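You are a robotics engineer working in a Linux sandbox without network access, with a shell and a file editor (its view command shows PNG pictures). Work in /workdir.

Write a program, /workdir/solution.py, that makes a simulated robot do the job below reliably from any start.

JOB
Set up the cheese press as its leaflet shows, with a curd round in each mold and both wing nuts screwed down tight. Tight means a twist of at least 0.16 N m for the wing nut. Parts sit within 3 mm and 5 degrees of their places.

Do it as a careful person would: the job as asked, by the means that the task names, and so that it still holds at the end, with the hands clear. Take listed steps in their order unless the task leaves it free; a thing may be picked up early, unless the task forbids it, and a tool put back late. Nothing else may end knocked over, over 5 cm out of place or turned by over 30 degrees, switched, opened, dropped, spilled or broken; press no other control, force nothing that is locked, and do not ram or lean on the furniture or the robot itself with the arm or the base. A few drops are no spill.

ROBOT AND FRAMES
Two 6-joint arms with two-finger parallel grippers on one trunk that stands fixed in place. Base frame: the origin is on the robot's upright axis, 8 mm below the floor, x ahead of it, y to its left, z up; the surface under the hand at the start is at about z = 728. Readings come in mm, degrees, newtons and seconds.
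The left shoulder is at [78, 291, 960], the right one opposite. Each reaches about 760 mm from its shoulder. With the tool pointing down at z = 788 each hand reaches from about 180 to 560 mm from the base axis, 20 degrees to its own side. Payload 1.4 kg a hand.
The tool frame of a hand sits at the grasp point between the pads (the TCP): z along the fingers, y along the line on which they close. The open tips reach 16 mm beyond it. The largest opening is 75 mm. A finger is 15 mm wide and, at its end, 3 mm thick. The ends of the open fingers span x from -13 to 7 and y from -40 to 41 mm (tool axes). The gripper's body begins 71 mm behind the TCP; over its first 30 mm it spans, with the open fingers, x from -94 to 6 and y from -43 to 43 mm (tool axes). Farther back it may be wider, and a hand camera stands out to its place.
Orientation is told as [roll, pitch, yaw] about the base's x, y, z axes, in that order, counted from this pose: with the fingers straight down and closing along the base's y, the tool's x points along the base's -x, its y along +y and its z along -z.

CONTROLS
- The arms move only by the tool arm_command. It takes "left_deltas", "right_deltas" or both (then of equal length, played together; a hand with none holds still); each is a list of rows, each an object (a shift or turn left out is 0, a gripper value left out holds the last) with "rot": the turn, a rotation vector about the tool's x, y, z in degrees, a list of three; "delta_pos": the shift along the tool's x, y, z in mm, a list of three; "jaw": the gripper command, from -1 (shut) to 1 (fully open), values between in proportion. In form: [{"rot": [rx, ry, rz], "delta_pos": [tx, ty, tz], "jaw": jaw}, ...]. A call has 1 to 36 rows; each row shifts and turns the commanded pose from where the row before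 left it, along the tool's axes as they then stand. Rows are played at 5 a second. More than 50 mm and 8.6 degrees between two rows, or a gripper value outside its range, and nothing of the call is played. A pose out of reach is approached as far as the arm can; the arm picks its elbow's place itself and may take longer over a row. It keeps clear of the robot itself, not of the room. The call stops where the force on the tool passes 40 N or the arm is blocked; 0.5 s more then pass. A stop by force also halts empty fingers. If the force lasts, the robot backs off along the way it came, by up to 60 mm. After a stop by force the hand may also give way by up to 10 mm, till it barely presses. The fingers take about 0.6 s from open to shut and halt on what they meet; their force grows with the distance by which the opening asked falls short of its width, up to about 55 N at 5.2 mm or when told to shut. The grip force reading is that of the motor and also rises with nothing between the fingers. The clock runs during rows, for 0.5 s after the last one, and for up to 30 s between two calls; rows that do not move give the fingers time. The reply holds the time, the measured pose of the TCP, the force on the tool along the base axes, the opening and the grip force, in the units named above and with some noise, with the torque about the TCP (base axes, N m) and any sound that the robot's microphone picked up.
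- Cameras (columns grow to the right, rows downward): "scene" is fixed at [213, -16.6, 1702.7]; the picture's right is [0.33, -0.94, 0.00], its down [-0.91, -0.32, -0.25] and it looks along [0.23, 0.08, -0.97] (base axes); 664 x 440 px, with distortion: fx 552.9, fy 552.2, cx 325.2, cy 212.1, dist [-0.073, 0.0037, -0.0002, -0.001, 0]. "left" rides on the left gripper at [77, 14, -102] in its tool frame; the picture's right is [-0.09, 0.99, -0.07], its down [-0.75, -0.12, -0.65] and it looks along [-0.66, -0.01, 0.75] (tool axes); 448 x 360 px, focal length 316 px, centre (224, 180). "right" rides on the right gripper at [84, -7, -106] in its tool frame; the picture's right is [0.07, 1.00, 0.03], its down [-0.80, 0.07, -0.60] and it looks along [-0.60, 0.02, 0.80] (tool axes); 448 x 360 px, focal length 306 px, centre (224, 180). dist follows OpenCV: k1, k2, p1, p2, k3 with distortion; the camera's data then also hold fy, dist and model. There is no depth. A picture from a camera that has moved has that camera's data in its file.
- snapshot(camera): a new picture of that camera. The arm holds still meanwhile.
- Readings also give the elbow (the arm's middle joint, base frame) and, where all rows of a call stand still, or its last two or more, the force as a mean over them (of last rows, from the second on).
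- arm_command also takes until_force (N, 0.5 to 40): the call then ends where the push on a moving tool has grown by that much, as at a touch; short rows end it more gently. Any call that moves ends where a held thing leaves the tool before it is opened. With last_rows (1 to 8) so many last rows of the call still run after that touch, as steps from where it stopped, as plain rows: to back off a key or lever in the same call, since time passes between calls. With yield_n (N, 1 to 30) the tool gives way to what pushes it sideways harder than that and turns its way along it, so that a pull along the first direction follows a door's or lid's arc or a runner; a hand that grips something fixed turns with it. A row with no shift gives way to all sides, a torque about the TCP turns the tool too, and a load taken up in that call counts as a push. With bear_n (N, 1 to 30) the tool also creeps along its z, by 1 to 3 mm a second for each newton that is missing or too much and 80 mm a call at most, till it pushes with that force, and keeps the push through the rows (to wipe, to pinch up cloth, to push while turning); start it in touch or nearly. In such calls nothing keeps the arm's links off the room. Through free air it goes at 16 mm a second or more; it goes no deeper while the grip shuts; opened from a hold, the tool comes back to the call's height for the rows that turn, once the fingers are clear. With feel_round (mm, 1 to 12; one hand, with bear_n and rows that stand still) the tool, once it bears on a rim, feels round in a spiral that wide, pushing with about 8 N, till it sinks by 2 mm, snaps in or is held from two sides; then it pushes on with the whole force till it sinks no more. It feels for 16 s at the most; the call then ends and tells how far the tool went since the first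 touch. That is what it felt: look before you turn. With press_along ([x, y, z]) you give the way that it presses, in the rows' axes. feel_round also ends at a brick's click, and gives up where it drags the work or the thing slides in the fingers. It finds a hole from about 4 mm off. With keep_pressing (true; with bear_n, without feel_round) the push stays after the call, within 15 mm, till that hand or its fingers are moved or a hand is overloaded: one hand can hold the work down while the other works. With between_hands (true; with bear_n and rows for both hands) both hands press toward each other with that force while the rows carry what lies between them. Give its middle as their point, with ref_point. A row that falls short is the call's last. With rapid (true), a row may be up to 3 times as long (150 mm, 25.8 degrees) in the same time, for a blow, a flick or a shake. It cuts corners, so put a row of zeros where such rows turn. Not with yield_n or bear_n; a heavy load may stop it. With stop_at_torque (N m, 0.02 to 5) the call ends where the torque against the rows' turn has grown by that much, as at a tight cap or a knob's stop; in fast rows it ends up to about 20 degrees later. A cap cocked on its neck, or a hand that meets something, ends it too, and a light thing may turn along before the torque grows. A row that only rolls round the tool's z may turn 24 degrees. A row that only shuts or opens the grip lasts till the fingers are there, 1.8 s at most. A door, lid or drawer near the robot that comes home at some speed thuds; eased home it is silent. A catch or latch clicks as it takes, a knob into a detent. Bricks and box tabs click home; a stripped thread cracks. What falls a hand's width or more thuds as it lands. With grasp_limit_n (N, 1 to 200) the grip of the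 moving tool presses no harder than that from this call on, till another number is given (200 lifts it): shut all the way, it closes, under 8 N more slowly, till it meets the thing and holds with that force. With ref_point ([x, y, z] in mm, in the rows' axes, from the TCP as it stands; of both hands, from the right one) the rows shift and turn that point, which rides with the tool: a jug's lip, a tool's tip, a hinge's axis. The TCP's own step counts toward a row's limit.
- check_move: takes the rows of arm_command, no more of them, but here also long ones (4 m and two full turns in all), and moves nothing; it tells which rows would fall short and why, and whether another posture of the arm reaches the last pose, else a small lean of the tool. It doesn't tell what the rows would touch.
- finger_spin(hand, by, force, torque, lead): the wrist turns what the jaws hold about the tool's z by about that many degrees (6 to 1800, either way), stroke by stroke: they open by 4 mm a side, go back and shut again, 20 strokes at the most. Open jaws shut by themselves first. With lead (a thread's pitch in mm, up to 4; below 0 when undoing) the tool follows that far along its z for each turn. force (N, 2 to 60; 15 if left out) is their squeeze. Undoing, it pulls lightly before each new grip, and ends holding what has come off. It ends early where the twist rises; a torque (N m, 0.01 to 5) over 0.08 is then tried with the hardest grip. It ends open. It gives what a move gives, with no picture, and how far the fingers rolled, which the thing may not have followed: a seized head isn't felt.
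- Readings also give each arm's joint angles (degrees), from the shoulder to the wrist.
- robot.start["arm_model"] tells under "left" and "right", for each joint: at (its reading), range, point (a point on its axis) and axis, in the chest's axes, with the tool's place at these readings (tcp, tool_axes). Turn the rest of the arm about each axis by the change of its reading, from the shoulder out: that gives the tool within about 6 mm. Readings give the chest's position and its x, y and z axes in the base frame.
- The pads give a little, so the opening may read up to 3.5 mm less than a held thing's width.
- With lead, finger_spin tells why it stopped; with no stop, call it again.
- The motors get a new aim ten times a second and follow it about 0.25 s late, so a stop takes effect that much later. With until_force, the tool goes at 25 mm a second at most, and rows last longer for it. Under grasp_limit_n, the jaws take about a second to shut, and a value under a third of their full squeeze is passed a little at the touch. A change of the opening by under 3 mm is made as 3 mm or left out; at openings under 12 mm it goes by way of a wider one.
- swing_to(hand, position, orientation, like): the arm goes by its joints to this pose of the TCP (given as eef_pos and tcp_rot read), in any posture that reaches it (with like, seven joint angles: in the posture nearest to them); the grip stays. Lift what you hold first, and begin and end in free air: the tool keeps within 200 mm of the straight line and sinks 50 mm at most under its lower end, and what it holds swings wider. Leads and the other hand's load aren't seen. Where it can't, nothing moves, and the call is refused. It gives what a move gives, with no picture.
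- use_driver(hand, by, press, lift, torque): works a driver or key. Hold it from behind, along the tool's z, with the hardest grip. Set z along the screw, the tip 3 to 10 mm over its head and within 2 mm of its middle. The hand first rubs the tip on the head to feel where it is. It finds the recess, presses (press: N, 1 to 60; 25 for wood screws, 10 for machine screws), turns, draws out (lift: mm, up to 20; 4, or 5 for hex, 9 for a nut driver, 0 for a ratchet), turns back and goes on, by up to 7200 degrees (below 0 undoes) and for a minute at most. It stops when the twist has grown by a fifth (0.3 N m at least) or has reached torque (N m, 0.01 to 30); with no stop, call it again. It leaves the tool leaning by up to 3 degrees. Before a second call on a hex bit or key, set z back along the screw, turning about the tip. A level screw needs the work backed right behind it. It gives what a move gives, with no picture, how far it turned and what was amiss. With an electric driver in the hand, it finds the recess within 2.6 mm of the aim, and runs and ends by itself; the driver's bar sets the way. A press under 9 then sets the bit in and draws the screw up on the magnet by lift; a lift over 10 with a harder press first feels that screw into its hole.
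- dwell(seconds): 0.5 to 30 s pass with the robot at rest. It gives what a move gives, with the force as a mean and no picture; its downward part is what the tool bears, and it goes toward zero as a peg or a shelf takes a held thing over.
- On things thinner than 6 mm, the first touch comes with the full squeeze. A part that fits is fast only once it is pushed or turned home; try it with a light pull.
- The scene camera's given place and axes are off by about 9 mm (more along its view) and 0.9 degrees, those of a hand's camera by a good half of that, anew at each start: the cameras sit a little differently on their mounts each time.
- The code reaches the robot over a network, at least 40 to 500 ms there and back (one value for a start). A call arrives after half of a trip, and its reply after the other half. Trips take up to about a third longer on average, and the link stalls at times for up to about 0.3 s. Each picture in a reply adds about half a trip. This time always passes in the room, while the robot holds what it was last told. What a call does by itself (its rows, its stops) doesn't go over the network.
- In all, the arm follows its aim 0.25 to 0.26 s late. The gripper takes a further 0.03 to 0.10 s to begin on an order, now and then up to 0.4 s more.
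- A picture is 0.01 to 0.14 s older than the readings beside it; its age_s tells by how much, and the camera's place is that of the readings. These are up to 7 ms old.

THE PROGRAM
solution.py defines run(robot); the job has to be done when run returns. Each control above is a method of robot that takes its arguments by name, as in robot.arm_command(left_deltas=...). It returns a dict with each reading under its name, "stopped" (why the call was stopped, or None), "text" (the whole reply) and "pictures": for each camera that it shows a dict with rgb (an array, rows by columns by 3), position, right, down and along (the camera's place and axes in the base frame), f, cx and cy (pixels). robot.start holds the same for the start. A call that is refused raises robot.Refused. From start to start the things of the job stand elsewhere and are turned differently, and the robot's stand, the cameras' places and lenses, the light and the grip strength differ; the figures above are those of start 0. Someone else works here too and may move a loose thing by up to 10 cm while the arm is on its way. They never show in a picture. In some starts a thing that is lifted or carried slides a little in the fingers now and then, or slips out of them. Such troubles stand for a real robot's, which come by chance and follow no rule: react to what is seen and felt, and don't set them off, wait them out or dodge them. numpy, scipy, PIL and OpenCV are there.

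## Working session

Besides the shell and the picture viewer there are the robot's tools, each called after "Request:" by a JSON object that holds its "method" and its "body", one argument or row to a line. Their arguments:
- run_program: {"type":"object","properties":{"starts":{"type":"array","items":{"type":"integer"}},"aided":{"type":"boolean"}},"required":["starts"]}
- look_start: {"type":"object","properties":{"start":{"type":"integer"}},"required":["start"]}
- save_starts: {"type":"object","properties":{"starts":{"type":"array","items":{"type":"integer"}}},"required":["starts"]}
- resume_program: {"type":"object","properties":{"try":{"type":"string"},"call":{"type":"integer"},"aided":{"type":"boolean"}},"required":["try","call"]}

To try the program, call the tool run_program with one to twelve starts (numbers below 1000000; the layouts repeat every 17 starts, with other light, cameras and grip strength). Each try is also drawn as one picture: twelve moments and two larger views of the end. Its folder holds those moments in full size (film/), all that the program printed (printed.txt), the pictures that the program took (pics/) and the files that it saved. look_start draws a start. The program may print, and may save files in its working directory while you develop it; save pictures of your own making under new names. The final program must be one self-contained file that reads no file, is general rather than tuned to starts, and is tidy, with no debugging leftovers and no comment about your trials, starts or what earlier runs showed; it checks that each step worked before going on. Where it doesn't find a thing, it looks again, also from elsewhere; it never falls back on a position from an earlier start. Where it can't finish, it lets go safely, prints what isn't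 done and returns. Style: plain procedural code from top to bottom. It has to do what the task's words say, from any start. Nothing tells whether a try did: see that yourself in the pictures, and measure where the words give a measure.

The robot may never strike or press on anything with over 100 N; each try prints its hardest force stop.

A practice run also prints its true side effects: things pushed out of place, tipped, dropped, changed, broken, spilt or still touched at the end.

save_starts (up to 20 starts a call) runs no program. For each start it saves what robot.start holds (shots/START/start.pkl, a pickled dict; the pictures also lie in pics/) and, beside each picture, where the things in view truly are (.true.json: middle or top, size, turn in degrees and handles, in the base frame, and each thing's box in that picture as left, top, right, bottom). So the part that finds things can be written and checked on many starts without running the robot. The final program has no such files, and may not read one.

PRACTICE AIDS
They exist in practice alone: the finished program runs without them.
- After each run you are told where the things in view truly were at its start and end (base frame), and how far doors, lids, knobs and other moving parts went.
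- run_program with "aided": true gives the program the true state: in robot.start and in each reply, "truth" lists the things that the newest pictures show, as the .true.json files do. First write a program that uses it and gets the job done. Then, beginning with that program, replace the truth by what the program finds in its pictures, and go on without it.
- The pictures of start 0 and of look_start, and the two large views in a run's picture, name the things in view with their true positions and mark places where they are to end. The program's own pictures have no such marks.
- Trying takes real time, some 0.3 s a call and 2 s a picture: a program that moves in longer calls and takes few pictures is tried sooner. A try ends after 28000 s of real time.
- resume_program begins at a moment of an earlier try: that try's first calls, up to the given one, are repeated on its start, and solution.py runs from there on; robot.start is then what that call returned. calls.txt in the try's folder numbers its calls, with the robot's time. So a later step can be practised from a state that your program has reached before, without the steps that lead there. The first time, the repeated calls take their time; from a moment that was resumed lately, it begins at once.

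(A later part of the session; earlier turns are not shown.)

```bash
cd /workdir/src; cat p7_act.py
```

```text
# ---------------------------------------------------------------- looking, taking and putting down

SQUEEZE = {'curd': 3, 'mold': 15, 'spring': 20, 'follower': 30, 'washer': 30, 'nut': 30}
WEIGHT = {'base': 5.35, 'bar': 0.75, 'pan': 0.5, 'curd': 0.6}
TIPPING = {'curd': 24, 'mold': 24, 'follower': 24, 'spring': 16, 'washer': 24, 'nut': 16}
# The worth of a grip that will do, and of one that is hardly to be used.
FAIR, POOR = -14, -24
SLACK = (14, 9)
LIFT = [frame(), frame(35 * Z)]


def park(hand):
    if abs(ARMS[hand]['posture'] - PARKED[hand]).max() > 5:
        travel(hand, PARKED[hand], rest=0)


def vantage(hand, place, distances, slopes, appeal):
    """Brings the hand's camera to look at a place; appeal rates the directions of view."""
    options = np.array(list(itertools.product(distances, slopes, range(-130, 131, 10), (-25, 0, 25))))
    cameras = np.array([frame(place, turn(Z * bearing) @ turn(Y * (slope - 90)) @ DOWN @ turn(Z * (roll + 90)))
                        @ frame(-far * Z, turn(X * -8)) for far, slope, bearing, roll in options])
    postures = posture_for(hand, cameras @ inv(mount(hand)))
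    good = room(hand, postures) > 1
    options, eyes, postures = options[good], cameras[good, :3, 3], postures[good]
    gaps = clearance(hand, postures, ARMS[hand]['width'], lying_about()) if good.any() else np.zeros(1)
    if gaps.max() < 5:
        raise RuntimeError(f'the {hand} camera cannot look there')
    worth = appeal(unit(place - eyes)) - 30 * np.exp(-gaps / 8) - options[:, 0] / 100 - abs(options[:, 3]) / 80
    balls, radii = arm_balls(OTHER[hand], ARMS[OTHER[hand]]['posture'], ARMS[OTHER[hand]]['width'], False)
    beyond = np.maximum((balls - place) @ unit(eyes - place).T, 30)
    aside = norm(balls[:, None] - place - beyond[..., None] * unit(eyes - place), axis=-1) - radii[:, None]
    worth += np.clip(aside.min(0), -10, 15) / 8 - 6 * screened(place - 30 * X, eyes)
    for thing in lying_about():
        if distance(thing, place[None])[0] > 12:
            worth -= 2 * hides(thing, np.tile(place, (len(eyes), 1)), eyes)
    goals = []
    for _ in range(4):
        goals.append(postures[worth.argmax()])
        worth -= 10 * (abs(postures - goals[-1]).max(1) < 30)
    travel(hand, *goals, rest=3)


def take_stock(views):
    """Finds all parts that aren't known to be on the press: the base, then those that show plainly, then the rest."""
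    bare = bare_ground(views)
    area = (off_board(PLAN) < 110) & (bare < 0.8)
    known = [thing for thing in WORLD['things'] if 'rides' in thing or thing is WORLD['base']]
    rounds = itertools.product(((1, 0.42), (1, 0.31), (1.3, 0.31), (1.8, 0.31)), COUNTS)
    for (leeway, least), kind in sorted(rounds, key=lambda entry: entry[1] != 'base'):
        wanted = COUNTS[kind] - sum(thing['kind'] == kind for thing in known)
        if wanted:
            known += [thing for thing in detect(kind, views, area, known, leeway)[:wanted] if thing['worth'] > least]
        if kind == 'base' and known and WORLD['doubt'] > 0.01:
            WORLD.update(scale=known[0]['size'][0], doubt=1e-5)
    WORLD['things'] = sorted(known, key=lambda thing: list(COUNTS).index(thing['kind']))
    map_clutter(bare)


def find_again(hand, thing):
    """Looks from four sides for a thing that isn't where it was."""
    place, views, sights = middle(thing), [], [X]
    place[2] = ground(place) + 10
    for _ in range(4):
        vantage(hand, place, (290, 340), (45, 60, 75), lambda sight: 4 * cdist(sight, sights).min(1))
        views.append(look(hand))
        sights = [unit(place - view['pose'][:3, 3]) for view in views]
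    align(views)
    area = (norm(PLAN - place[:2], axis=-1) < 130) & (off_board(PLAN) < 120) & (bare_ground(views) < 0.7)
    found = detect(thing['kind'], views, area, lying_about(thing), 1.5)
    log('found', *[(middle(one), '%.0f %.2f' % (tilt(one['pose']), one['worth'])) for one in found[:2]], show=(views, found[:1] or [thing]))
    if not found or found[0]['worth'] < (SEEN if norm((middle(found[0]) - place)[:2]) < 25 else FOUND):
        raise RuntimeError(f'a {thing["kind"]} is not where it was')
    thing.update(found[0])


def still_there(hand, thing, least):
    """Takes a picture of a loose thing and, if it shows about where it should, corrects its pose."""
    view, trial, others = look(hand), dict(thing), lying_about(thing)
    refit(trial, freedom(4, 1, 2, 4, blur(thing)), [view], 0.3, others, 0.45)
    if trial['shown'][0] < 10:
        return True
    earlier = [dict(old, pose=shifted(old['pose'], middle(trial) - middle(thing))) for old in thing['views'][-6:]]
    refit(trial, freedom(2, 2, 6, 8, blur(thing)), [*earlier, view], [2] * len(earlier) + [0.3], others, 0.4, NEAR)
    toppled = dict(trial)
    refit(toppled, freedom(2, 1, 14, 14), [view], 0.3, others, 0.55)
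    if toppled['scores'][0] > trial['scores'][-1] + 0.12 and toppled['score'] > 0.42:
        trial, earlier = toppled, []
    log('still', thing['kind'], middle(trial) - middle(thing), trial['scores'], trial['shown'][-1], '%.3f' % (trial['size'][0] / WORLD['scale']), show=([view], [trial]))
    if trial['scores'][-1] < least:
        return False
    thing.update(trial, views=[*earlier, view])
    return True


def rate_picking(thing, things):
    """For each hand and grip: the tool's pose and how well the thing can be picked up so from among the things."""
    for awkward in (0, 1):
        thing['awkward'] = awkward
        tools, worth = zip(*[rate_grips(hand, thing, [thing['pose']], (), SLACK[awkward], things) for hand in HANDS])
        worth = worth - grips(thing)[2]
        if worth.max() > POOR:
            break
    return np.array(tools), worth


def best_of(worth):
    return np.unravel_index(worth.argmax(), worth.shape)


def arrive(hand, tool, within):
    """Slides to a pose, and corrects while the tool rests too far from it."""
    for _ in range(3):
        stopped = slide(hand, tool)
        if stopped or norm(tool[:3, 3] - ARMS[hand]['tool'][:3, 3]) < within:
            return stopped
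    return None


def blur(thing):
    """By what share blurred edges may make a thing look smaller or larger."""
    return 0.25 / SHAPES[thing['kind']]['reach']


def grip_freedom(hand):
    """How a held thing may differ from where it is thought to be: by sliding along the pads, and in depth."""
    tool, thing = ARMS[hand]['tool'], ARMS[hand]['held']
    turns = np.vstack([tool[:3, :3].T * [[2], [5], [3]], thing['pose'][:3, 2] * 7 * (thing['kind'] == 'base')])
    moves = np.vstack([np.c_[tool[:3, :3].T * [[2.5], [1], [1.5]], np.zeros((3, 3))],
                       np.c_[np.radians(cross(turns, middle(thing) - tool[:3, 3])), turns]])
    deeper = np.r_[(thing['pose'] - tool @ mount(hand))[:3, 3], 0, 0, 0, 1, 1, 1] * blur(thing)
    return block_diag(moves.T @ moves, freedom(0, 0, 0, 0, blur(thing))[6:, 6:]) + np.outer(deeper, deeper)


def refit(thing, spread, views, slack, others, enough, reaches=WIDE):
    """Fits a thing from its last pose and, while that scores too little, from poses round about."""
    chance, best, pivot = np.random.default_rng(0), dict(merit=-1), middle(thing)
    axis = thing['pose'][:3, 2] * is_round(thing['kind'])
    for number in range(20):
        shift, rotation, grow = chance.multivariate_normal(np.zeros(9), spread * number / 5).reshape(3, 3)
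        move = frame(pivot + shift, turn(rotation - axis * (axis @ rotation))) @ frame(-pivot)
        trial = dict(thing, pose=move @ thing['pose'], size=thing['size'] * (1 + grow))
        fit([trial], [spread], views, reaches, slack, [other for other in others if other is not thing])
        change = np.r_[middle(trial) - pivot, turn_of(trial['pose'][:3, :3] @ thing['pose'][:3, :3].T)]
        trial['merit'] = trial['score'] - min(change @ inv(spread[:6, :6]) @ change / 200, 0.1)
        if trial['merit'] > best['merit'] + 0.03:
            best = trial
        if best['merit'] > enough:
            break
    thing.update(best)


def watch(hand, place, count, sights=()):
    """Pictures of a place from the hand's camera, from directions that differ from each other."""
    views, sights = [], [-Z, *sights]
    for _ in range(count):
        vantage(hand, place, (280, 330, 390), (20, 30, 45, 60, 75), lambda sight: 4 * cdist(sight, sights).min(1))
        views.append(look(hand))
        sights.append(unit(place - views[-1]['pose'][:3, 3]))
    return views


def close_on(hand, thing, width):
    """Shuts the fingers; the thing is held if they stop at its width."""
    arm = ARMS[hand]
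    set_jaws(hand, 0, SQUEEZE.get(thing['kind'], 200))
    log('closed', thing['kind'], arm['width'], width)
    if not max(width - (12 if thing['kind'] == 'curd' else 5), 0.5) < arm['width'] < width + 4:
        return False
    arm.update(held=thing, hold=inv(arm['tool']) @ thing['pose'], grip_width=arm['width'], slid=0, firm=True,
               load=WEIGHT.get(thing['kind'], 0) * WORLD['scale'] ** 3)
    return True


def check_width(hand):
    arm = ARMS[hand]
    if arm['width'] < max(arm['grip_width'] - 5, 0.4 * arm['grip_width']):
        kind = arm['held']['kind']
        arm.update(held=None, load=0)
        raise RuntimeError(f'the {kind} slipped out of the fingers')


def fit_in_fingers(hand, views, slack, others):
    """Fits the held thing where it was in the fingers or, if that scores little, where it may have slid to."""
    thing, closing, trials = ARMS[hand]['held'], ARMS[hand]['tool'][:3, 1], []
    for sunk in range(0, 21, 5):
        trials.append(dict(thing, pose=shifted(thing['pose'], sunk * (closing * closing[2] - Z))))
        refit(trials[-1], grip_freedom(hand), views, slack, others, 0.55)
        trials[-1]['merit'] -= 0.08 * (sunk > 0)
        if trials[0]['merit'] > 0.55:
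            break
    thing.update(max(trials, key=lambda trial: trial['merit']))


def keep_grip(hand, view):
    """Notes how the thing sits in the fingers. One that has slid far is no longer held safely."""
    arm = ARMS[hand]
    before, arm['hold'] = arm['hold'], mount(hand) @ inv(view['fitted']) @ arm['held']['pose']
    arm['slid'] = arm['slid'] + (arm['hold'] @ inv(before))[:3, 3]
    if arm['firm'] and norm(arm['slid']) > 8:
        arm['firm'] = False
        raise RuntimeError(f'the {arm["held"]["kind"]} slid in the fingers')


def check_grip(hand, views=()):
    """Measures how the thing sits in the fingers, in a new picture, which it gives, and in other views."""
    check_width(hand)
    views = [look(hand), *views]
    arm, thing, before = ARMS[hand], ARMS[hand]['held'], ARMS[hand]['held']['pose']  # dev
    fit_in_fingers(hand, views, [0.1] + [1.5] * (len(views) - 1), lying_about())
    log('grip', thing['kind'], (thing['pose'] - before)[:3, 3] @ arm['tool'][:3, :3], turn_of(thing['pose'][:3, :3] @ before[:3, :3].T) @ arm['tool'][:3, :3], thing['scores'], thing['shown'], show=(views, [thing]))
    keep_grip(hand, views[0])
    return views[0]


def fits_in(hand, tool):
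    posture = posture_for(hand, within_reach(hand, tool))
    return clearance(hand, posture[None], ARMS[hand]['opening'], [], False)[0] > -11


def reach_for(hand, thing, tool, width, least):
    """Goes to a grip under the eye of the hand's camera and shuts the fingers. Gives whether they hold the thing.

    A thing that scores less than least on the way there counts as moved.
    """
    arm, grip, back = ARMS[hand], inv(thing['pose']) @ tool, way_out(tool)
    arm['opening'] = min(max(width + 24, 55), OPENING)
    travel(hand, posture_for(hand, shifted(tool, 45 * back)), rest=3)
    if still_there(hand, thing, least):
        arm['opening'] = min(width + SLACK[thing['awkward']], OPENING)
        slide(hand, shifted(thing['pose'] @ grip, 16 * back))
        if still_there(hand, thing, least) and fits_in(hand, thing['pose'] @ grip):
            arrive(hand, thing['pose'] @ grip, 2)
            log('at', (inv(thing['pose'] @ grip) @ arm['tool'])[:3, 3], show=(thing['views'][-1:], [thing]))
            if norm((thing['pose'] @ grip - arm['tool'])[:3, 3]) < 9 and close_on(hand, thing, width):
                arm['hold'][1, 3] -= point(arm['hold'] @ grip, 10 * Z)[1]
                return True
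            set_jaws(hand, width + 14)
        slide(hand, shifted(tool, 45 * back))
    arm['opening'] = OPENING
    return False


def wing_grip():
    place, depth, rotation, _, _ = HANDLES['nut'][0]
    return grip_on(np.array(place) * WORLD['scale'], depth, rotation)


def meeting_postures(giver, turns, spare):
    """Both arms' postures at and short of a nut so turned, wherever they reach it, with the taker's grip."""
    taker, arm, options = OTHER[giver], ARMS[giver], []
    heights = WORLD['board']['pose'][2, 3] + [130, 200, 270]
    for grip in symmetries(arm['held']) @ wing_grip():
        for place in itertools.product(range(280, 461, 60), range(-120, 121, 60), heights):
            giving, taking = (posture_for(hand, (frame(place) @ turns @ tool)[:, None] @ [frame(), frame(-45 * Z)])
                              for hand, tool in ((giver, inv(arm['hold'])), (taker, grip)))
            good = np.minimum(room(giver, giving), room(taker, taking)).min(1) > spare
            options += [(a, b, grip) for a, b in zip(giving[good], taking[good])]
    return sorted(options, key=lambda option: norm(np.array(option[:2]) - HOME))


def meeting(giver):
    """A posture in which a hand offers its nut to the other one, and that one's grip on it."""
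    taker, arm = OTHER[giver], ARMS[giver]
    for step, leans, spare in ((30, (20, 45, 70), 10), (15, range(10, 101, 15), 5)):
        turns = [frame(rotation=turn(Z * bearing) @ turn(Y * lean) @ turn(Z * spin))
                 for bearing in range(0, 360, step) for lean in leans for spin in range(0, 360, step)]
        for giving, taking, grip in meeting_postures(giver, np.array(turns), spare):
            arm['ahead'] = [giving[0]]
            gaps = np.r_[clearance(giver, giving, 30, lying_about()), clearance(taker, taking, 60, lying_about())]
            arm['ahead'] = []
            if (gaps > [25, 25, 4, 20]).all():
                return giving[0], grip
    raise RuntimeError('the hands find no place to meet')


def hand_over(giver):
    """Passes a nut that was picked up on its side to the other hand, which takes it by the wing tips."""
    taker, arm = OTHER[giver], ARMS[giver]
    nut, (posture, grip) = arm['held'], meeting(giver)
    travel(giver, posture, rest=3)
    for _ in range(3):
        nut['views'] = [check_grip(giver)]
        arm['held'] = None
        try:
            taken = reach_for(taker, nut, nut['pose'] @ grip, WING_SPAN * WORLD['scale'], 0.15)
        finally:
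            arm['held'] = None if ARMS[taker]['held'] else nut
        if taken:
            set_jaws(giver, arm['width'] + 12)
            slide(giver, arm['tool'] @ frame(-45 * Z))
            set_jaws(giver, OPENING)
            check_grip(taker, [look(giver)])
            park(giver)
            return taker
    raise RuntimeError('the hands could not pass the nut')


def to_pass_on(thing):
    """Which grips hold a nut by its faces, so that it has to be passed to the other hand."""
    return grips(thing)[1] == OVER_HUB * WORLD['scale']


def take(thing, tools, worth):
    """Picks a thing up with the best of the rated grips. Gives the hand that has it, or else looks for it anew."""
    side, number = best_of(worth)
    hand, tool = HANDS[side], tools[side, number]
    log('take', thing['kind'], middle(thing), 'tilt %.0f' % tilt(thing['pose']), hand, number, '%.1f' % worth.max(), tool[:3, 2], 'AWKWARD' * thing['awkward'])
    if worth.max() == -np.inf:
        raise RuntimeError(f'no hand gets at a {thing["kind"]}')
    park(OTHER[hand])
    ARMS[hand]['tried'].append(tool)
    if not reach_for(hand, thing, tool, grips(thing)[1][number], np.clip(0.72 * thing['score'], 0.3, 0.45)):
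        find_again(hand, thing)
        return None
    thing['source'] = thing['pose']
    slide(hand, shifted(ARMS[hand]['tool'], 16 * unit(Z + thing['awkward'] * 3 * way_out(tool))), 6, rest=0)
    slide(hand, shifted(tool, 45 * way_out(tool)))
    check_grip(hand)
    ARMS[hand]['tried'].pop()
    return hand_over(hand) if to_pass_on(thing)[number] else hand


def best_goal(hand, goals, moves):
    """Of the goals and their likes, the one that suits the way in which the thing is held; None if none does."""
    arm = ARMS[hand]
    copies = (np.array(goals)[:, None] @ symmetries(arm['held'])).reshape(-1, 4, 4)
    worth = rate_tools(hand, [move @ copies @ inv(arm['hold']) for move in moves], arm['width'] + 9, lying_about())
    log('goal', hand, '%.1f' % worth.max(), copies[worth.argmax()][:3, 3])
    return copies[worth.argmax()] if worth.max() > -np.inf else None


def relax(hand):
    """Takes the strain off the arm, so that it neither presses nor jumps when the fingers open."""
    send(hand, subdivide(hand, [ARMS[hand]['command'], ARMS[hand]['angles']], 15))


def let_go(hand, rise):
    arm = ARMS[hand]
    relax(hand)
    arm['held'].update(views=[], squash=np.eye(4), size=np.full(3, WORLD['scale']))
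    arm.update(held=None, load=0, sag=np.zeros(6))
    set_jaws(hand, arm['width'] + 10 + 5 * (arm['width'] > 30))
    slide(hand, shifted(arm['tool'], rise * Z), 20)
    arm['ahead'] = []


def put_down(hand, goal, settled):
    """Carries the held thing to a pose on the board and leaves it to settle into a second one."""
    arm, thing = ARMS[hand], ARMS[hand]['held']
    travel(hand, posture_for(hand, within_reach(hand, shifted(goal, 35 * Z) @ inv(arm['hold']))))
    check_grip(hand, watch(OTHER[hand], thing['pose'][:3, 3], thing['kind'] == 'base'))
    slide(hand, shifted(goal, 30 * Z) @ inv(arm['hold']), 6, rest=0)
    arrive(hand, shifted(goal, 8 * Z) @ inv(arm['hold']), 4)
    for depth in (2, 7, 12, 17):
        slide(hand, shifted(goal, -depth * Z) @ inv(arm['hold']), 4, free=False)
        log('down', (thing['pose'] - goal)[:3, 3], arm['force'])
        if (thing['pose'] - goal)[2, 3] < 2.5:
            break
    if (thing['pose'] - goal)[2, 3] > 7.5:
        raise RuntimeError(f'the {thing["kind"]} does not come down')
    let_go(hand, 35)
    set_jaws(hand, OPENING)
    thing.update(pose=settled, views=[look(hand), look(OTHER[hand])])
    refit(thing, freedom(4, 1, 1, 5), thing['views'], 1, lying_about(), 0.5)
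    log('moved', thing['kind'], (thing['pose'] - settled)[:3, 3], turn_of(thing['pose'][:3, :3] @ settled[:3, :3].T), thing['scores'], thing['shown'], show=(thing['views'], [thing]))
    if thing['score'] < (SEEN if thing['kind'] == 'nut' else FOUND):
        find_again(hand, thing)


def footprint(thing, poses):
    skin = SHAPES[thing['kind']]['skin']
    return carry(poses, skin[skin[:, 2] < (25 if thing['kind'] == 'nut' else 3)][::2] * thing['size'] + 4 * Z)


def spots_on_board(spins, step):
    cells = PLAN[::step, ::step].reshape(-1, 2)
    cells = cells[(off_board(cells) < -20) & (cells[:, 0] > 235)]
    return np.array([frame(place, turn(Z * spin)) for spin in spins for place in at_height(cells, ground(cells))])


def free_spots(thing, base, takers):
    """Poses on the board in which a thing has room, and their worth: away from the base, near one of the takers."""
    poses = spots_on_board(range(0, RESTS[thing['kind']][0][1], 15), 4)
    feet = footprint(thing, poses)
    gaps = np.where(off_board(feet).max(1) < 40, on_map('to_clutter', feet).min(1) - 15, 0)
    for other in [base, *lying_about(thing)]:
        under = carry(inv(poses), middle(other)[None])[:, 0] * [1, 1, 0] + 2 * Z
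        gaps = np.min([gaps, distance(other, feet).min(1), distance(dict(thing, pose=np.eye(4)), under)], 0)
    if gaps.max() <= 5:
        raise RuntimeError(f'there is no room for the {thing["kind"]}')
    poses, gaps = poses[gaps > 5], gaps[gaps > 5]
    places = poses[:, :3, 3]
    far = cdist(places[:, :2], [shoulder(hand)[:2] for hand in takers]).min(1)
    worth = (-20 * np.exp(-gaps / 15) - np.maximum(far - 420, 0) / 10 - norm(places - middle(thing), axis=1) / 150
             - np.maximum(290 - places[:, 0], 0) * SHAPES[thing['kind']]['reach'] / 200
             - np.maximum(110 - distance(base, places), 0) / 7 - np.maximum(off_board(places) + 40, 0) / 6)
    order = np.argsort(-worth)
    chosen = np.r_[order[:40], np.random.default_rng(0).permutation(order[40:])[:6000 // len(symmetries(thing))]]
    return poses[chosen], worth[chosen] - worth.max()


def ways_to_rest(thing, closing):
    """How a thing can be left on a spot: a handicap, the poses to let go in, and those that it settles into.

    One that is held by its faces is laid on its side; any other is stood up, a little tipped if need be.
    """
    kind, upright = thing['kind'], symmetries(thing)
    if abs(closing[2]) > 0.7:
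        lying = np.vstack([resting(kind, turn(Z * spin) @ rotation, 0 * Z)['pose'] @ upright
                           for rotation, _ in RESTS[kind][1:3] for spin in range(0, 360, 90)])
        return [(0, lying, lying)]
    skin, most, ways = SHAPES[kind]['skin'] * thing['size'], TIPPING.get(kind, 0), []
    for angle in sorted(range(-most, most + 1, 8), key=abs):
        tipped = upright @ frame(rotation=turn(closing * angle))
        feet = skin[carry(tipped, skin)[..., 2].argmin(1), None]
        ways.append((abs(angle) / 3, shifted(tipped, carry(upright - tipped, feet)[:, 0]), upright))
    return ways


def best_spot(hand, thing, grip, width, spots):
    """The best of the free spots for a thing that is held so: its worth, the pose to let go in, the settled one."""
    best = -np.inf, None, None
    for handicap, *poses in ways_to_rest(thing, grip[:3, 1]):
        if best[0] > -handicap - 3:
            break
        goals, settled = (spots[0][:, None] @ pose for pose in poses)
        tools = goals.reshape(-1, 4, 4) @ grip
        worth = rate_tools(hand, [move @ tools for move in LIFT], width + 9, lying_about(thing))
        worth = worth.reshape(goals.shape[:2]) + spots[1][:, None] - handicap
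        if worth.max() > best[0]:
            best = worth.max(), goals[best_of(worth)], settled[best_of(worth)]
    return best


def rate_moving(thing, picking, spots):
    """For the most promising hands and grips: how well the thing can be taken to one of the free spots so."""
    (holds, widths, _), passed = grips(thing), to_pass_on(thing)
    worth, left = np.full(picking.shape, -np.inf), picking.copy()
    for _ in range(30):
        side, number = best_of(left)
        if left.max() <= worth.max() + 3:
            break
        if passed[number]:
            putting = best_spot(HANDS[1 - side], thing, wing_grip(), WING_SPAN, spots)[0]
        else:
            putting = best_spot(HANDS[side], thing, holds[number], widths[number], spots)[0]
        worth[side, number] = left.max() + putting
        left[side, number] = -np.inf
    return worth


def put_aside(hand, spots):
    arm = ARMS[hand]
    worth, goal, settled = best_spot(hand, arm['held'], inv(arm['hold']), arm['width'], spots)
    if worth == -np.inf:
        raise RuntimeError(f'there is no way to put the {arm["held"]["kind"]} down')
    log('spots', arm['held']['kind'], hand, '%.0f' % worth, goal[:2, 3], 'tipped %.0f' % norm(turn_of(goal[:3, :3] @ settled[:3, :3].T)))
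    put_down(hand, goal, settled)


def move_aside(thing, base):
    for _ in range(5):
        tools, picking = rate_picking(thing, lying_about())
        spots = free_spots(thing, base, HANDS)
        hand = take(thing, tools, rate_moving(thing, picking, spots))
        if hand:
            return put_aside(hand, spots)
    raise RuntimeError(f'a {thing["kind"]} could not be picked up')


def fetch(thing, goals, moves, enough):
    """Gets a thing into a hand that can bring it to one of the goals. Gives that hand and goal.

    Where no grip that is good enough suits both places, the thing is first stood on a better spot.
    A nut is held true enough only if it is taken standing, from straight above, by its wing tips.
    """
    for _ in range(7):
        tools, picking = rate_picking(thing, lying_about())
        _, widths, handicaps = grips(thing)
        nut, lying = thing['kind'] == 'nut', abs(thing['pose'][2, 2]) < 0.7
        true = (widths == WING_SPAN * WORLD['scale']) & (handicaps <= 1) if nut else True
        putting = np.array([rate_grips(hand, thing, goals, moves, 8, lying_about(thing), wanted & true)[1]
                            for hand, wanted in zip(HANDS, np.isfinite(picking) | (handicaps < 2))])
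        takers = np.array(HANDS)[(putting - handicaps).max(1) >= (putting - handicaps).max() - 3]
        worth, spots = np.where(nut and tilt(thing['pose']) > 8, -np.inf, picking + putting), None
        log('direct', '%.1f' % worth.max())
        if worth.max() < enough:
            free = free_spots(thing, WORLD['things'][0], takers)
            detour = rate_moving(thing, picking, free)
            if detour.max() > worth.max() + (-12 if lying else 2):
                worth, spots = detour, free
        hand = take(thing, tools, worth)
        goal = best_goal(hand, goals, moves) if hand and not spots else None
        if goal is not None:
            return hand, goal
        if hand:
            put_aside(hand, spots or free_spots(thing, WORLD['things'][0], takers))
            enough -= 8 * bool(spots)
    raise RuntimeError(f'a {thing["kind"]} could not be picked up')
```

```bash
cd /workdir/src; cat p8_set.py p9_run.py | head -c 29900
```

```text
# ---------------------------------------------------------------- setting the parts up

# In the leaflet's order: each kind's distance from the base's middle, the height of its place, and
# the height of the top of what it has to pass over or into on its way there.
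STACK = {'pan': (0, 27, ROD_TOP), 'curd': (SEAT_X, 34, 34), 'mold': (SEAT_X, 30, 70.4),
         'follower': (SEAT_X, 70.4, 87.6), 'bar': (0, 110.6, ROD_TOP), 'spring': (ROD_X, 128, ROD_TOP),
         'washer': (ROD_X, 153, ROD_TOP), 'nut': (ROD_X, ROD_TOP - 3.3, ROD_TOP)}
PLACES = [(kind, side * STACK[kind][0]) for kind in STACK for side in (1, -1)[:COUNTS[kind]]]
NUT_SEAT, THREAD_PITCH = 161.7, 1.27
TIGHT = 0.16
LEAD = np.array([6, 6, 6, 1])
SWINGS = (0, 0, 0.45, -0.45, 0.9, -0.9, 0.2, -0.2, 1.35, -1.35)


def press():
    base = WORLD['base']
    return [base] + [thing for thing in WORLD['things'] if 'rides' in thing]


def part_at(place):
    return next((thing for thing in WORLD['things'] if 'rides' in thing and thing['place'] == place), None)


def on_press(x, height, spin=0):
    return WORLD['base']['pose'] @ frame(np.array([x, 0, height]) * WORLD['scale'], turn(Z * spin))


def in_press(place):
    return point(inv(sized(WORLD['base'])), place)


def about(x, rotation):
    """A turn about a place along a thing's x."""
    return frame(x * WORLD['scale'] * X, rotation) @ frame(-x * WORLD['scale'] * X)


def spin_on_press(pose):
    return heading(pose[:3, 0] @ WORLD['base']['pose'][:3, :3])


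def work_spot(base, others):
    """Where both hands reach over the rods best, with few things in the way; and these things."""
    poses = spots_on_board((80, 90, 100), 3)
    poses = poses[(off_board(poses[:, :3, 3]) < -45) & (abs(poses[:, 1, 3]) < 30) & (poses[:, 0, 3] > 310)]
    rods = carry(poses, np.array([X, -X]) * ROD_X)[..., :2]
    far = norm(rods - [shoulder(hand)[:2] for hand in HANDS], axis=-1).max(1)
    skins = (carry(inv(poses) @ sized(other), SHAPES[other['kind']]['skin']) for other in others)
    blocked = np.array([distance(dict(base, pose=np.eye(4)), skin * [1, 1, 0]).min(1) < 16 for skin in skins])
    best = (np.exp((far - 375) / 20) + blocked.sum(0) + 2 * abs(poses[:, 0, 0])).argmin()
    return poses[best], [other for other, in_way in zip(others, blocked[:, best]) if in_way]


def shut_in(thing, base, spot):
    """Whether a thing is better taken now than when its turn comes, with the press on the spot."""
    earlier = PLACES[:[kind for kind, _ in PLACES].index(thing['kind'])]
    parts = [new_thing(kind, spot @ frame([x, 0, STACK[kind][1]])) for kind, x in earlier]
    later = rate_picking(thing, [thing, dict(base, pose=spot), *parts])[1].max()
    return later < POOR and rate_picking(thing, lying_about())[1].max() > later + 5


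def place_base(base):
    """Clears a spot near the robot and carries the base there."""
    spot, in_way = work_spot(base, lying_about(base))
    log('spot', spot[:3, 3], [thing['kind'] for thing in in_way])
    for thing in lying_about(base):
        if any(thing is other for other in in_way) or shut_in(thing, base, spot):
            move_aside(thing, dict(base, pose=spot))
    hand, goal = fetch(base, [spot], LIFT, -np.inf)
    put_down(hand, goal, goal)
    if norm(base['pose'][:3, 3] - spot[:3, 3]) > 25 or tilt(base['pose']) > 2.5:
        raise RuntimeError('the base does not stand on its spot')
    base['pose'] = base['pose'] @ frame(rotation=turn(Z * 180 * (base['pose'][1, 0] < 0)))
    WORLD['base'] = base


def measure(thing, spread, views, slack, reaches=NEAR):
    """Fits a thing and the press together."""
    parts, trial = [part for part in press() if part is not thing], dict(thing, rides=None)
    fit([*parts, trial], [freedom(2, 1.5, 0.3, 1)] * len(parts) + [spread], views, reaches, slack)
    thing.update({key: trial[key] for key in ('pose', 'size', 'score', 'scores', 'shown')})
    if sum((part['scores'] - 0.22) @ part['shown'] for part in parts) < 0:
        raise RuntimeError('the press is not where it was')


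def sight(hand, *earlier):
    """Measures the held thing with both hands' cameras. Gives its pose in the press's frame."""
    check_width(hand)
    thing, views = ARMS[hand]['held'], [look(hand), look(OTHER[hand]), *earlier]
    slack = [0.2, 1.5, 1.5][:len(views)]
    before, was = thing['pose'], WORLD['base']['pose']  # dev
    measure(thing, grip_freedom(hand), views, slack)
    if min(thing['scores'][0], thing['score']) < 0.42:
        fit_in_fingers(hand, views, slack, press())
        measure(thing, grip_freedom(hand), views, slack)
    log('sight', 'base', (WORLD['base']['pose'] - was)[:3, 3], WORLD['base']['scores'], thing['kind'], (thing['pose'] - before)[:3, 3], turn_of(thing['pose'][:3, :3] @ before[:3, :3].T), thing['scores'], thing['shown'], '%.3f' % (thing['size'][0] / WORLD['scale']), show=(views, [thing, *press()]))
    keep_grip(hand, views[0])
    return inv(sized(WORLD['base'])) @ thing['pose']


def bring(hand, pose, step, rest=2):
    arm = ARMS[hand]
    led = frame(pose[:3, 3] + arm['lead'][:3], turn(Z * arm['lead'][3]) @ pose[:3, :3])
    slide(hand, led @ inv(arm['hold']), step, rest=rest, free=False)
    check_width(hand)


def lower(hand, pose, step, hole=0, gain=0.6, free=False):
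    """Takes the held thing down to a pose and learns by what shift and spin the arm misses it.

    Gives the height that is left at a place along the thing's x.
    """
    arm, thing = ARMS[hand], ARMS[hand]['held']
    bring(hand, pose, step)
    miss = np.r_[(thing['pose'] - pose)[:3, 3], turn_of((thing['pose'] @ inv(pose))[:3, :3])[2]]
    arm['lead'] = np.clip(arm['lead'] - np.clip(miss, -3, 3) * [1, 1, free, 0.7] * gain, -LEAD, LEAD)
    log('lower', miss[:3] @ WORLD['base']['pose'][:3, :3], turn_of(arm['held']['pose'][:3, :3] @ pose[:3, :3].T), 'lead', arm['lead'][:3] @ WORLD['base']['pose'][:3, :3], arm['force'])
    return point(thing['pose'] - pose, hole * X)[2]


def hover(hand, x, spin, moves):
    """Carries the held thing over its place and brings the other hand's camera to watch it there.

    A long thing hides the press from its own hand's camera, so it is also seen lengthwise once. The
    move by which that view corrects the aim is given back.
    """
    arm, (_, low, top) = ARMS[hand], STACK[ARMS[hand]['held']['kind']]
    tools = np.array(moves) @ on_press(x, low, spin) @ inv(arm['hold'])
    travel(hand, posture_for(hand, tools[-1]), rest=3)
    arm.update(ahead=list(posture_for(hand, tools)), lead=np.zeros(4))
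    own, closing, place = (tools[-1] @ mount(hand))[:3, 2], tools[-1, :3, 1], on_press(x, top)[:3, 3]
    if not x:
        vantage(OTHER[hand], place, (280, 330, 380), (15, 25, 35, 50),
                lambda way: -10 * (way @ closing) ** 2 + 2 * way[:, 2])
        lengthwise = look(OTHER[hand])
    vantage(OTHER[hand], place, (200, 240, 280, 330)[not x:], (15, 25, 35, 50),
            lambda way: 3 * norm(cross(way, own), axis=1) - (4 if x else -2) * (way @ closing) ** 2)
    seeming = sight(hand)
    true = seeming if x else sight(hand, lengthwise)
    log('bias', (seeming - true)[:3, 3], turn_of((seeming @ inv(true))[:3, :3]))
    aim = sized(WORLD['base']) @ seeming @ inv(sized(WORLD['base']) @ true)
    lower(hand, aim @ on_press(x, top + (9 if x else 16), spin), 4, gain=0.7, free=True)
    return aim


def search_step(hand, attempt):
    """A shift of the aim that spirals outward once a few attempts have failed, farthest along the camera's view."""
    step = turn(Z * 137 * attempt) @ X * np.sqrt(max(attempt - 2, 0)) * [0.75, 0.45, 0]
    return frame(turn(Z * heading(ARMS[hand]['tool'][:3, 0])) @ step)


def dip(hand, pose, hole, gain):
    """Lowers the held thing some way past a pose. Gives whether the hole went along."""
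    left = lower(hand, shifted(pose, -8 * Z), 3.5, hole, gain)
    return left < 4 or (left < 6.5 and lower(hand, shifted(pose, -12 * Z), 3.5, hole, 0) < min(left + 2, 8))


def thread(hand, x, top, holes, aim):
    """Dips the held thing on to a top again and again, correcting its aim, till it slides down past it.

    holes are the places along the thing's x that meet a top. A thing with two leans toward the first,
    and is swung about the one that is on its rod in search of the other rod.
    """
    thing, lean = ARMS[hand]['held'], turn(Y * 5 * np.sign(holes[0]))
    failed, outside = dict.fromkeys(holes, 0), holes
    for _ in range(10 + 14 * len(holes)):
        sight(hand)
        misses = [in_press(point(sized(thing), hole * X)) - [x + hole, 0, top] for hole in holes]
        log('thread', *misses)
        outside = [hole for hole, miss in zip(holes, misses)
                   if miss[2] > (-4 if hole in outside else -2) or norm(miss[:2]) > 7]
        if outside:
            hole, alone = outside[0], len(outside) < len(holes)
            swing = alone * SWINGS[failed[hole] % len(SWINGS)]
            level = search_step(hand, failed[holes[0]]) @ aim @ on_press(x, top) @ about(-hole, turn(Z * swing))
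            leaning = level @ about(hole, lean)
            bring(hand, shifted(leaning, 8 * Z), 6, 1)
            if not dip(hand, level if alone else leaning, hole, 0.6 if sum(failed.values()) < 3 else 0.35):
                bring(hand, shifted(leaning, (9 if x else 7.5) * Z), 6)
                failed[hole] += 1
        elif lower(hand, aim @ on_press(x, top - 16), 5) < 6:
            return
        else:
            bring(hand, on_press(x, top + (9 if x else 16)), 6)
    raise RuntimeError(f'the {thing["kind"]} does not go into its place')


def settle(hand, x, height):
    """Sets the held thing down again and again till it stands on the middle of its place."""
    for attempt in range(12):
        if attempt:
            bring(hand, on_press(x, height + (4 if ARMS[hand]['held']['kind'] == 'follower' else 10)), 6, 1)
        lower(hand, on_press(x, height - 1), 3.5)
        miss = sight(hand)[:3, 3] - [x, 0, height]
        log('settle', miss)
        if norm(miss * [1, 1, 0.3]) < 1.1 + attempt / 8:
            return


def stack(thing, x):
    """Takes a part down to its place and lets go of it. Gives the hand that did it."""
    _, low, top = STACK[thing['kind']]
    rise = (max(top, low + 15) - low + 24) * WORLD['scale']
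    moves = [on_press(0, top) @ about(0, turn(Y * lean)) @ inv(on_press(0, low)) for lean in (-7, 7) if not x]
    moves += [frame(Z * height) for height in np.linspace(0, rise, 2 + int(rise / 35))]
    hand, goal = fetch(thing, [on_press(x, low)], moves, FAIR if x else 1.6 * FAIR)
    ARMS[hand]['hold'] = ARMS[hand]['hold'] @ inv(goal) @ on_press(x, low)
    aim = hover(hand, x, 0, moves)
    if top > low:
        nearer = np.copysign(ROD_X, in_press(ARMS[hand]['tool'][:3, 3])[0])
        thread(hand, x, top, (0,) if x else (nearer, -nearer), aim)
    for height in np.arange(top - 40, low + 12, -30):
        lower(hand, on_press(x, height), 8)
    if thing['kind'] in ('curd', 'mold', 'follower', 'spring') or lower(hand, on_press(x, low - 1), 6) > 4:
        settle(hand, x, low)
    let_go(hand, rise)
    return hand


def catch_thread(hand, x, spin):
    """Dips the held nut on to the rod and turns it where it sinks deep, till it holds against a light pull."""
    heights = [0]
    for attempt in range(24):
        aim = search_step(hand, attempt // 2)
        lower(hand, aim @ on_press(x, ROD_TOP - 3, spin), 3.5)
        miss = sight(hand)[:3, 3] - [x, 0, ROD_TOP]
        log('settle', miss)
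        if miss[2] < np.median(heights) + 0.2 and norm(miss[:2]) < 3.5:
            for turned in (50, 100, 150):
                bring(hand, aim @ on_press(x, ROD_TOP - 7, spin - turned), 12)
            bring(hand, aim @ on_press(x, ROD_TOP + 5, spin - 150), 4)
            pulled = sight(hand)[:3, 3] - [x, 0, ROD_TOP]
            log('catch', pulled, ARMS[hand]['force'])
            if -7 < pulled[2] < 1.3 and norm(pulled[:2]) < 5:
                return
            bring(hand, on_press(x, ROD_TOP + 11, spin - 150), 6, 0)
        heights.append(miss[2])
        bring(hand, on_press(x, ROD_TOP + 9, spin), 14, 1)
    raise RuntimeError('the nut does not catch the thread')


def start_nut(nut, x):
    """Starts a nut on its rod and lets go of it. Gives the hand that did it."""
    moves = [on_press(x, rise, -turned) @ inv(on_press(x, 0))
             for turned, rise in ((150, 30), (150, 0), (100, 0), (50, 0), (0, 0), (0, 27))]
    hand, goal = fetch(nut, [on_press(x, STACK['nut'][1], spin) for spin in range(0, 180, 15)], moves, 0.7 * FAIR)
    hover(hand, x, spin_on_press(goal), moves)
    catch_thread(hand, x, spin_on_press(goal))
    let_go(hand, 30)
    return hand


def sits(thing, place, views, slack):
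    """Measures a part, starting from its place on the press. Counts it to the press if it sits there."""
    kind, x = place
    thing.update(pose=on_press(x, thing.get('height', STACK[kind][1]), spin_on_press(thing['pose'])),
                 rides=WORLD['base'], place=place)
    fit(press(), [freedom(3, 2, 0.3, 1)] * len(press()), views, NEAR, slack)
    measure(thing, freedom(2, 2, 3, 2), views, slack, CLOSE)
    if kind == 'nut':
        refit(thing, freedom(1, 1.5, 1, 30), views, slack, press(), 0.42)
    miss = in_press(thing['pose'][:3, 3]) - [x, 0, STACK[kind][1]]
    log('SET', kind, x, miss, tilt(thing['pose']), thing['score'], thing['scores'], thing['shown'], show=(views, [thing, *press()]))
    thing['height'] = STACK[kind][1] + miss[2]
    if kind == 'nut':
        miss = np.maximum(miss, [-99, -99, 0]) * 0.7
    allowed = 2.7 if abs(x) == SEAT_X else 3.6
    if thing['score'] < SEEN or norm(miss * [1, 1, 0.7]) > allowed or tilt(thing['pose']) > 6:
        del thing['rides'], thing['height']
        thing['views'] = views
        refit(thing, freedom(4, 6, 8, 10), views, slack, press(), 0.55)
        log('loose', in_press(thing['pose'][:3, 3]), tilt(thing['pose']), thing['score'])
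    return 'rides' in thing


def handiness(thing, x):
    """Ranks loose parts for a place: one that is nearly there, one that its twin doesn't hinder, one more to that side.

    A lying nut changes hands, so it suits a place if the hand of the other side can pick it up.
    """
    unlike = [other for other in lying_about() if other is thing or other['kind'] != thing['kind']]
    worth, crosswise = rate_picking(thing, lying_about())[1], 0
    if thing['kind'] == 'nut' and tilt(thing['pose']) > 45:
        crosswise = 1 if worth[int(x > 0)].max() > 0.7 * FAIR else -1
    return (norm(in_press(middle(thing))[:2] - [x, 0]) < 30, worth.max() + 3 > rate_picking(thing, unlike)[1].max(),
            crosswise, middle(thing)[1] * x * (-1 if crosswise else 1))


def set_up(place):
    """Takes the handiest loose part of its kind to a place on the press, and checks that it sits there."""
    kind, x = place
    loose = [thing for thing in WORLD['things'] if thing['kind'] == kind and 'rides' not in thing]
    if not loose:
        raise RuntimeError(f'no {kind} is to be seen')
    thing = max(loose, key=lambda thing: handiness(thing, x))
    hand = start_nut(thing, x) if kind == 'nut' else stack(thing, x)
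    if not sits(thing, place, [look(hand), look(OTHER[hand])], [0.2, 1.5]) and thing['score'] <= FOUND:
        raise RuntimeError(f'the {kind} did not stay at its place')


def wing_tool(nut, height, spin):
    """The tool's pose on the wings of a nut that is on its rod."""
    return shifted(on_press(nut['place'][1], height, spin), (nut['seen'] + nut['felt']) * [1, 1, 0]) @ wing_grip()


def stroke(hand, nut, x, spin, last):
    """Turns the gripped nut clockwise, a step at a time, till the last spin or till it is tight.

    It is tight once several readings of the twist, less that of the idle nut, lie well over what is asked.
    The aim gives way to where the rod pushes the hand, so as not to rock the press.
    """
    arm, twists = ARMS[hand], nut['twists']
    while spin > last + 3 and not nut.get('tight'):
        rising = max(twists[-3:]) > np.median(twists) + TIGHT / 2
        step = min(5 if rising else 15 if nut['height'] < NUT_SEAT + 2.2 else 45, spin - last)
        spin, nut['height'] = spin - step, nut['height'] - THREAD_PITCH * step / 360
        height = np.clip(nut['height'], NUT_SEAT, ROD_TOP - 4)
        nut['pose'], tool = on_press(x, height, spin), wing_tool(nut, height, spin)
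        if slide(hand, tool, 18, free=False) or arm['width'] < 0.85 * WING_SPAN * WORLD['scale']:
            return
        nut['felt'] = np.clip(nut['felt'] + (arm['tool'] - tool)[:3, 3] * step / 600, -1.5, 1.5)
        twists.append(arm['torque'][2])
        log('twist', '%.0f' % spin, nut['height'], arm['torque'][2], arm['force'], (wing_grip() @ inv(tool) @ arm['tool'] @ inv(wing_grip()))[:3, 3], arm['width'], nut['felt'][:2])
        nut['tight'] = np.clip(twists[-6:] - np.median(twists) - TIGHT, 0, 0.1).sum() > 0.16


def screw_down(nut, x):
    """Runs a started nut down and tightens it, half a turn at a time."""
    hand = 'left' if x > 0 else 'right'
    spins = np.arange(0, 360, 5)
    tools = [[on_press(x, ROD_TOP, spin - turned) @ wing_grip() for spin in spins] for turned in range(-20, 181, 20)]
    first = spins[room(hand, posture_for(hand, np.array(tools))).min(0).argmax()]
    nut.update(twists=nut.get('twists', [0.08] * 9), felt=np.zeros(3))
    park(OTHER[hand])
    ARMS[hand]['opening'] = 62
    travel(hand, posture_for(hand, on_press(x, ROD_TOP + 22, first) @ wing_grip()), rest=3)
    for _ in range(26):
        view = look(hand)
        fit(press(), [freedom(3, 1.5, 0.3, 4)] * len(press()), [view], WIDE, 0.2)
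        measure(nut, freedom(0.7, 1, 0.5, 10), [view], [0.2])
        refit(nut, freedom(0.7, 1, 0.5, 30), [view], [0.2], press(), 0.42)
        spin = first + 20 - (first + 20 - spin_on_press(nut['pose'])) % 180
        log('stroke', '%.0f' % first, '%.0f' % spin, in_press(nut['pose'][:3, 3]), nut['score'], WORLD['base']['score'], middle(WORLD['base']), heading(WORLD['base']['pose'][:3, 0]), show=([view], [nut, *press()]))
        if nut['score'] < SEEN or norm(in_press(nut['pose'][:3, 3])[:2] - [x, 0]) > 4:
            raise RuntimeError('the nut is not on its rod')
        nut['height'] = max(nut['height'], in_press(nut['pose'][:3, 3])[2] - 2)
        nut['seen'] = (nut['pose'] - on_press(x, nut['height']))[:3, 3]
        arrive(hand, wing_tool(nut, max(nut['height'], NUT_SEAT), spin), 2.5)
        set_jaws(hand, 0)
        if abs(ARMS[hand]['width'] / WORLD['scale'] - WING_SPAN) < 4:
            stroke(hand, nut, x, spin, first - 180)
        relax(hand)
        set_jaws(hand, 62)
        if nut.get('tight'):
            slide(hand, shifted(ARMS[hand]['tool'], 32 * Z))
            return
        for spin in (first - 90, first):
            slide(hand, wing_tool(nut, max(nut['height'], NUT_SEAT) + 3, spin), 24, rest=2 * (spin == first))
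    raise RuntimeError('a nut does not get tight')


# ---------------------------------------------------------------- the job, and getting over mishaps

def succeeds(action, *arguments):
    """Runs an action. Gives whether it went through."""
    try:
        action(*arguments)
        return True
    except Exception as mishap:
        print(f'Mishap: {mishap}.')
        log('MISHAP', mishap)
        return False


def put_away(hand):
    """Lifts the held thing clear of the press and puts it on the board, or back where it has just been taken from."""
    arm, thing = ARMS[hand], ARMS[hand]['held']
    arm['firm'] = False
    check_grip(hand)
    if WORLD['base'] and (abs(in_press(middle(thing))[:2]) < [110, 50]).all():
        rise = STACK[thing['kind']][2] + 20 - in_press(thing['pose'][:3, 3])[2]
        slide(hand, shifted(arm['tool'], max(rise, 0) * Z), 8)
    if thing['kind'] != 'base' and norm((thing['pose'] - thing['source'])[:3, 3]) > 70:
        succeeds(lambda: put_aside(hand, free_spots(thing, WORLD['things'][0], HANDS)))
    if arm['held']:
        put_down(hand, thing['source'], thing['source'])


def withdraw(hand):
    """Opens the fingers where they are and backs away."""
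    arm = ARMS[hand]
    relax(hand)
    arm.update(held=None, load=0, ahead=[], sag=np.zeros(6))
    set_jaws(hand, max(arm['width'] + 14, 45))
    if clearance(hand, arm['posture'][None], arm['width'], lying_about())[0] < 20:
        slide(hand, shifted(arm['tool'], 30 * way_out(arm['tool'])))


def clear_hands():
    for hand in sorted(HANDS, key=lambda hand: bool(ARMS[hand]['held'])):
        if ARMS[hand]['held']:
            succeeds(put_away, hand)
        succeeds(withdraw, hand)
        succeeds(park, hand)
        succeeds(set_jaws, hand, OPENING)


def look_round():
    """Pictures of the whole work place, from other places than before."""
    views = []
    for hand in HANDS:
        for posture in SURVEY * MIRROR[hand] + WORLD['chance'].uniform(-6, 6, SURVEY.shape):
            if room(hand, posture) > 0 and clearance(hand, posture[None], OPENING, lying_about())[0] > 20:
                travel(hand, posture, rest=3)
                views.append(look(hand))
        park(hand)
    align(views)
    return views


def review_press(views):
    """Finds the press again and checks its newest parts. Gives those that show near their places, not in them."""
    base = WORLD['base']
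    before = base['pose']
    for spread in (8, 15, 25):
        refit(base, freedom(spread, 2, 0.5, 0.7 * spread), best_views(views, middle(base), 10), 1, press(), 0.45)
    log('review', (base['pose'] - before)[:3, 3], base['score'])
    if len(press()) == 1 and (base['score'] < 0.4 or norm(base['pose'] - before) > 25):
        WORLD['base'] = None
        return []
    for part in press()[1:]:
        part['pose'] = base['pose'] @ inv(before) @ part['pose']
    close = []
    for hand in HANDS:
        close += watch(hand, on_press(0, 100)[:3, 3], 2)
        park(hand)
    for kind, x in undone()[:1]:
        if not part_at((kind, x)):
            WORLD['things'].append(dict(new_thing(kind, on_press(x, 0)), rides=base, place=(kind, x)))
    parts = press()[1:]
    for side in (1, -1):
        for place in reversed(PLACES):
            part = part_at(place)
            if side * place[1] >= 0 and part:
                if part.get('tight') or sits(part, place, close, 1) or (place[0] == 'mold' and part['score'] > FOUND):
                    break
    return [part for part in parts
            if 'rides' not in part and part['score'] > FOUND and coloured_right(part, close, 1.3) > 0.3]


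def recover():
    clear_hands()
    views = look_round()
    strays = review_press(views) if WORLD['base'] else []
    take_stock(views)
    for stray in strays:
        alike = [thing for thing in WORLD['things'] if thing['kind'] == stray['kind']]
        if sum('rides' in thing or thing['worth'] > FOUND for thing in alike) < COUNTS[stray['kind']]:
            WORLD['things'].append(stray)


def first_look(aside):
    """Calibrates the arms, and finds the board and the parts."""
    WORLD.update(level=np.eye(4), scale=1.0, doubt=0.03)
    for arm in ARMS.values():
        arm.update(calibration=CALIBRATION, cast=np.zeros(3))
    views = survey(aside)
    calibrate(views)
    for view in views:
        prepare_view(view)
    find_board(views)
    take_stock(views)
    for hand in HANDS:
        set_jaws(hand, OPENING)
    if len(WORLD['things']) < sum(COUNTS.values()):
        take_stock(views + look_round())


def undone():
    return [place for place in PLACES if not part_at(place) or not part_at(place).get('tight', place[0] != 'nut')]


def next_step():
    place = undone()[0]
    if not WORLD['base']:
        bases = [thing for thing in WORLD['things'] if thing['kind'] == 'base']
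        if not bases:
            raise RuntimeError('the base is not to be seen')
        place_base(bases[0])
    elif part_at(place):
        screw_down(part_at(place), place[1])
    else:
        set_up(place)


def work():
    """Takes the steps in their order; after a mishap it clears the hands and looks at everything anew."""
    mishaps = 0
    for _ in range(3 * len(PLACES)):
        if not succeeds(next_step):
            mishaps += 1
            succeeds(recover)
        if not undone() or mishaps == 10:
            return


def run(robot):
    begin(robot)
    if any(succeeds(first_look, aside) for aside in (0, 6, -6)):
        work()
        clear_hands()
    for kind, x in undone():
        print('Not done: the', ('right ', '', 'left ')[int(np.sign(x)) + 1] + kind)
    if not undone():
        print('The press is set up and both wing nuts are tight.')
```

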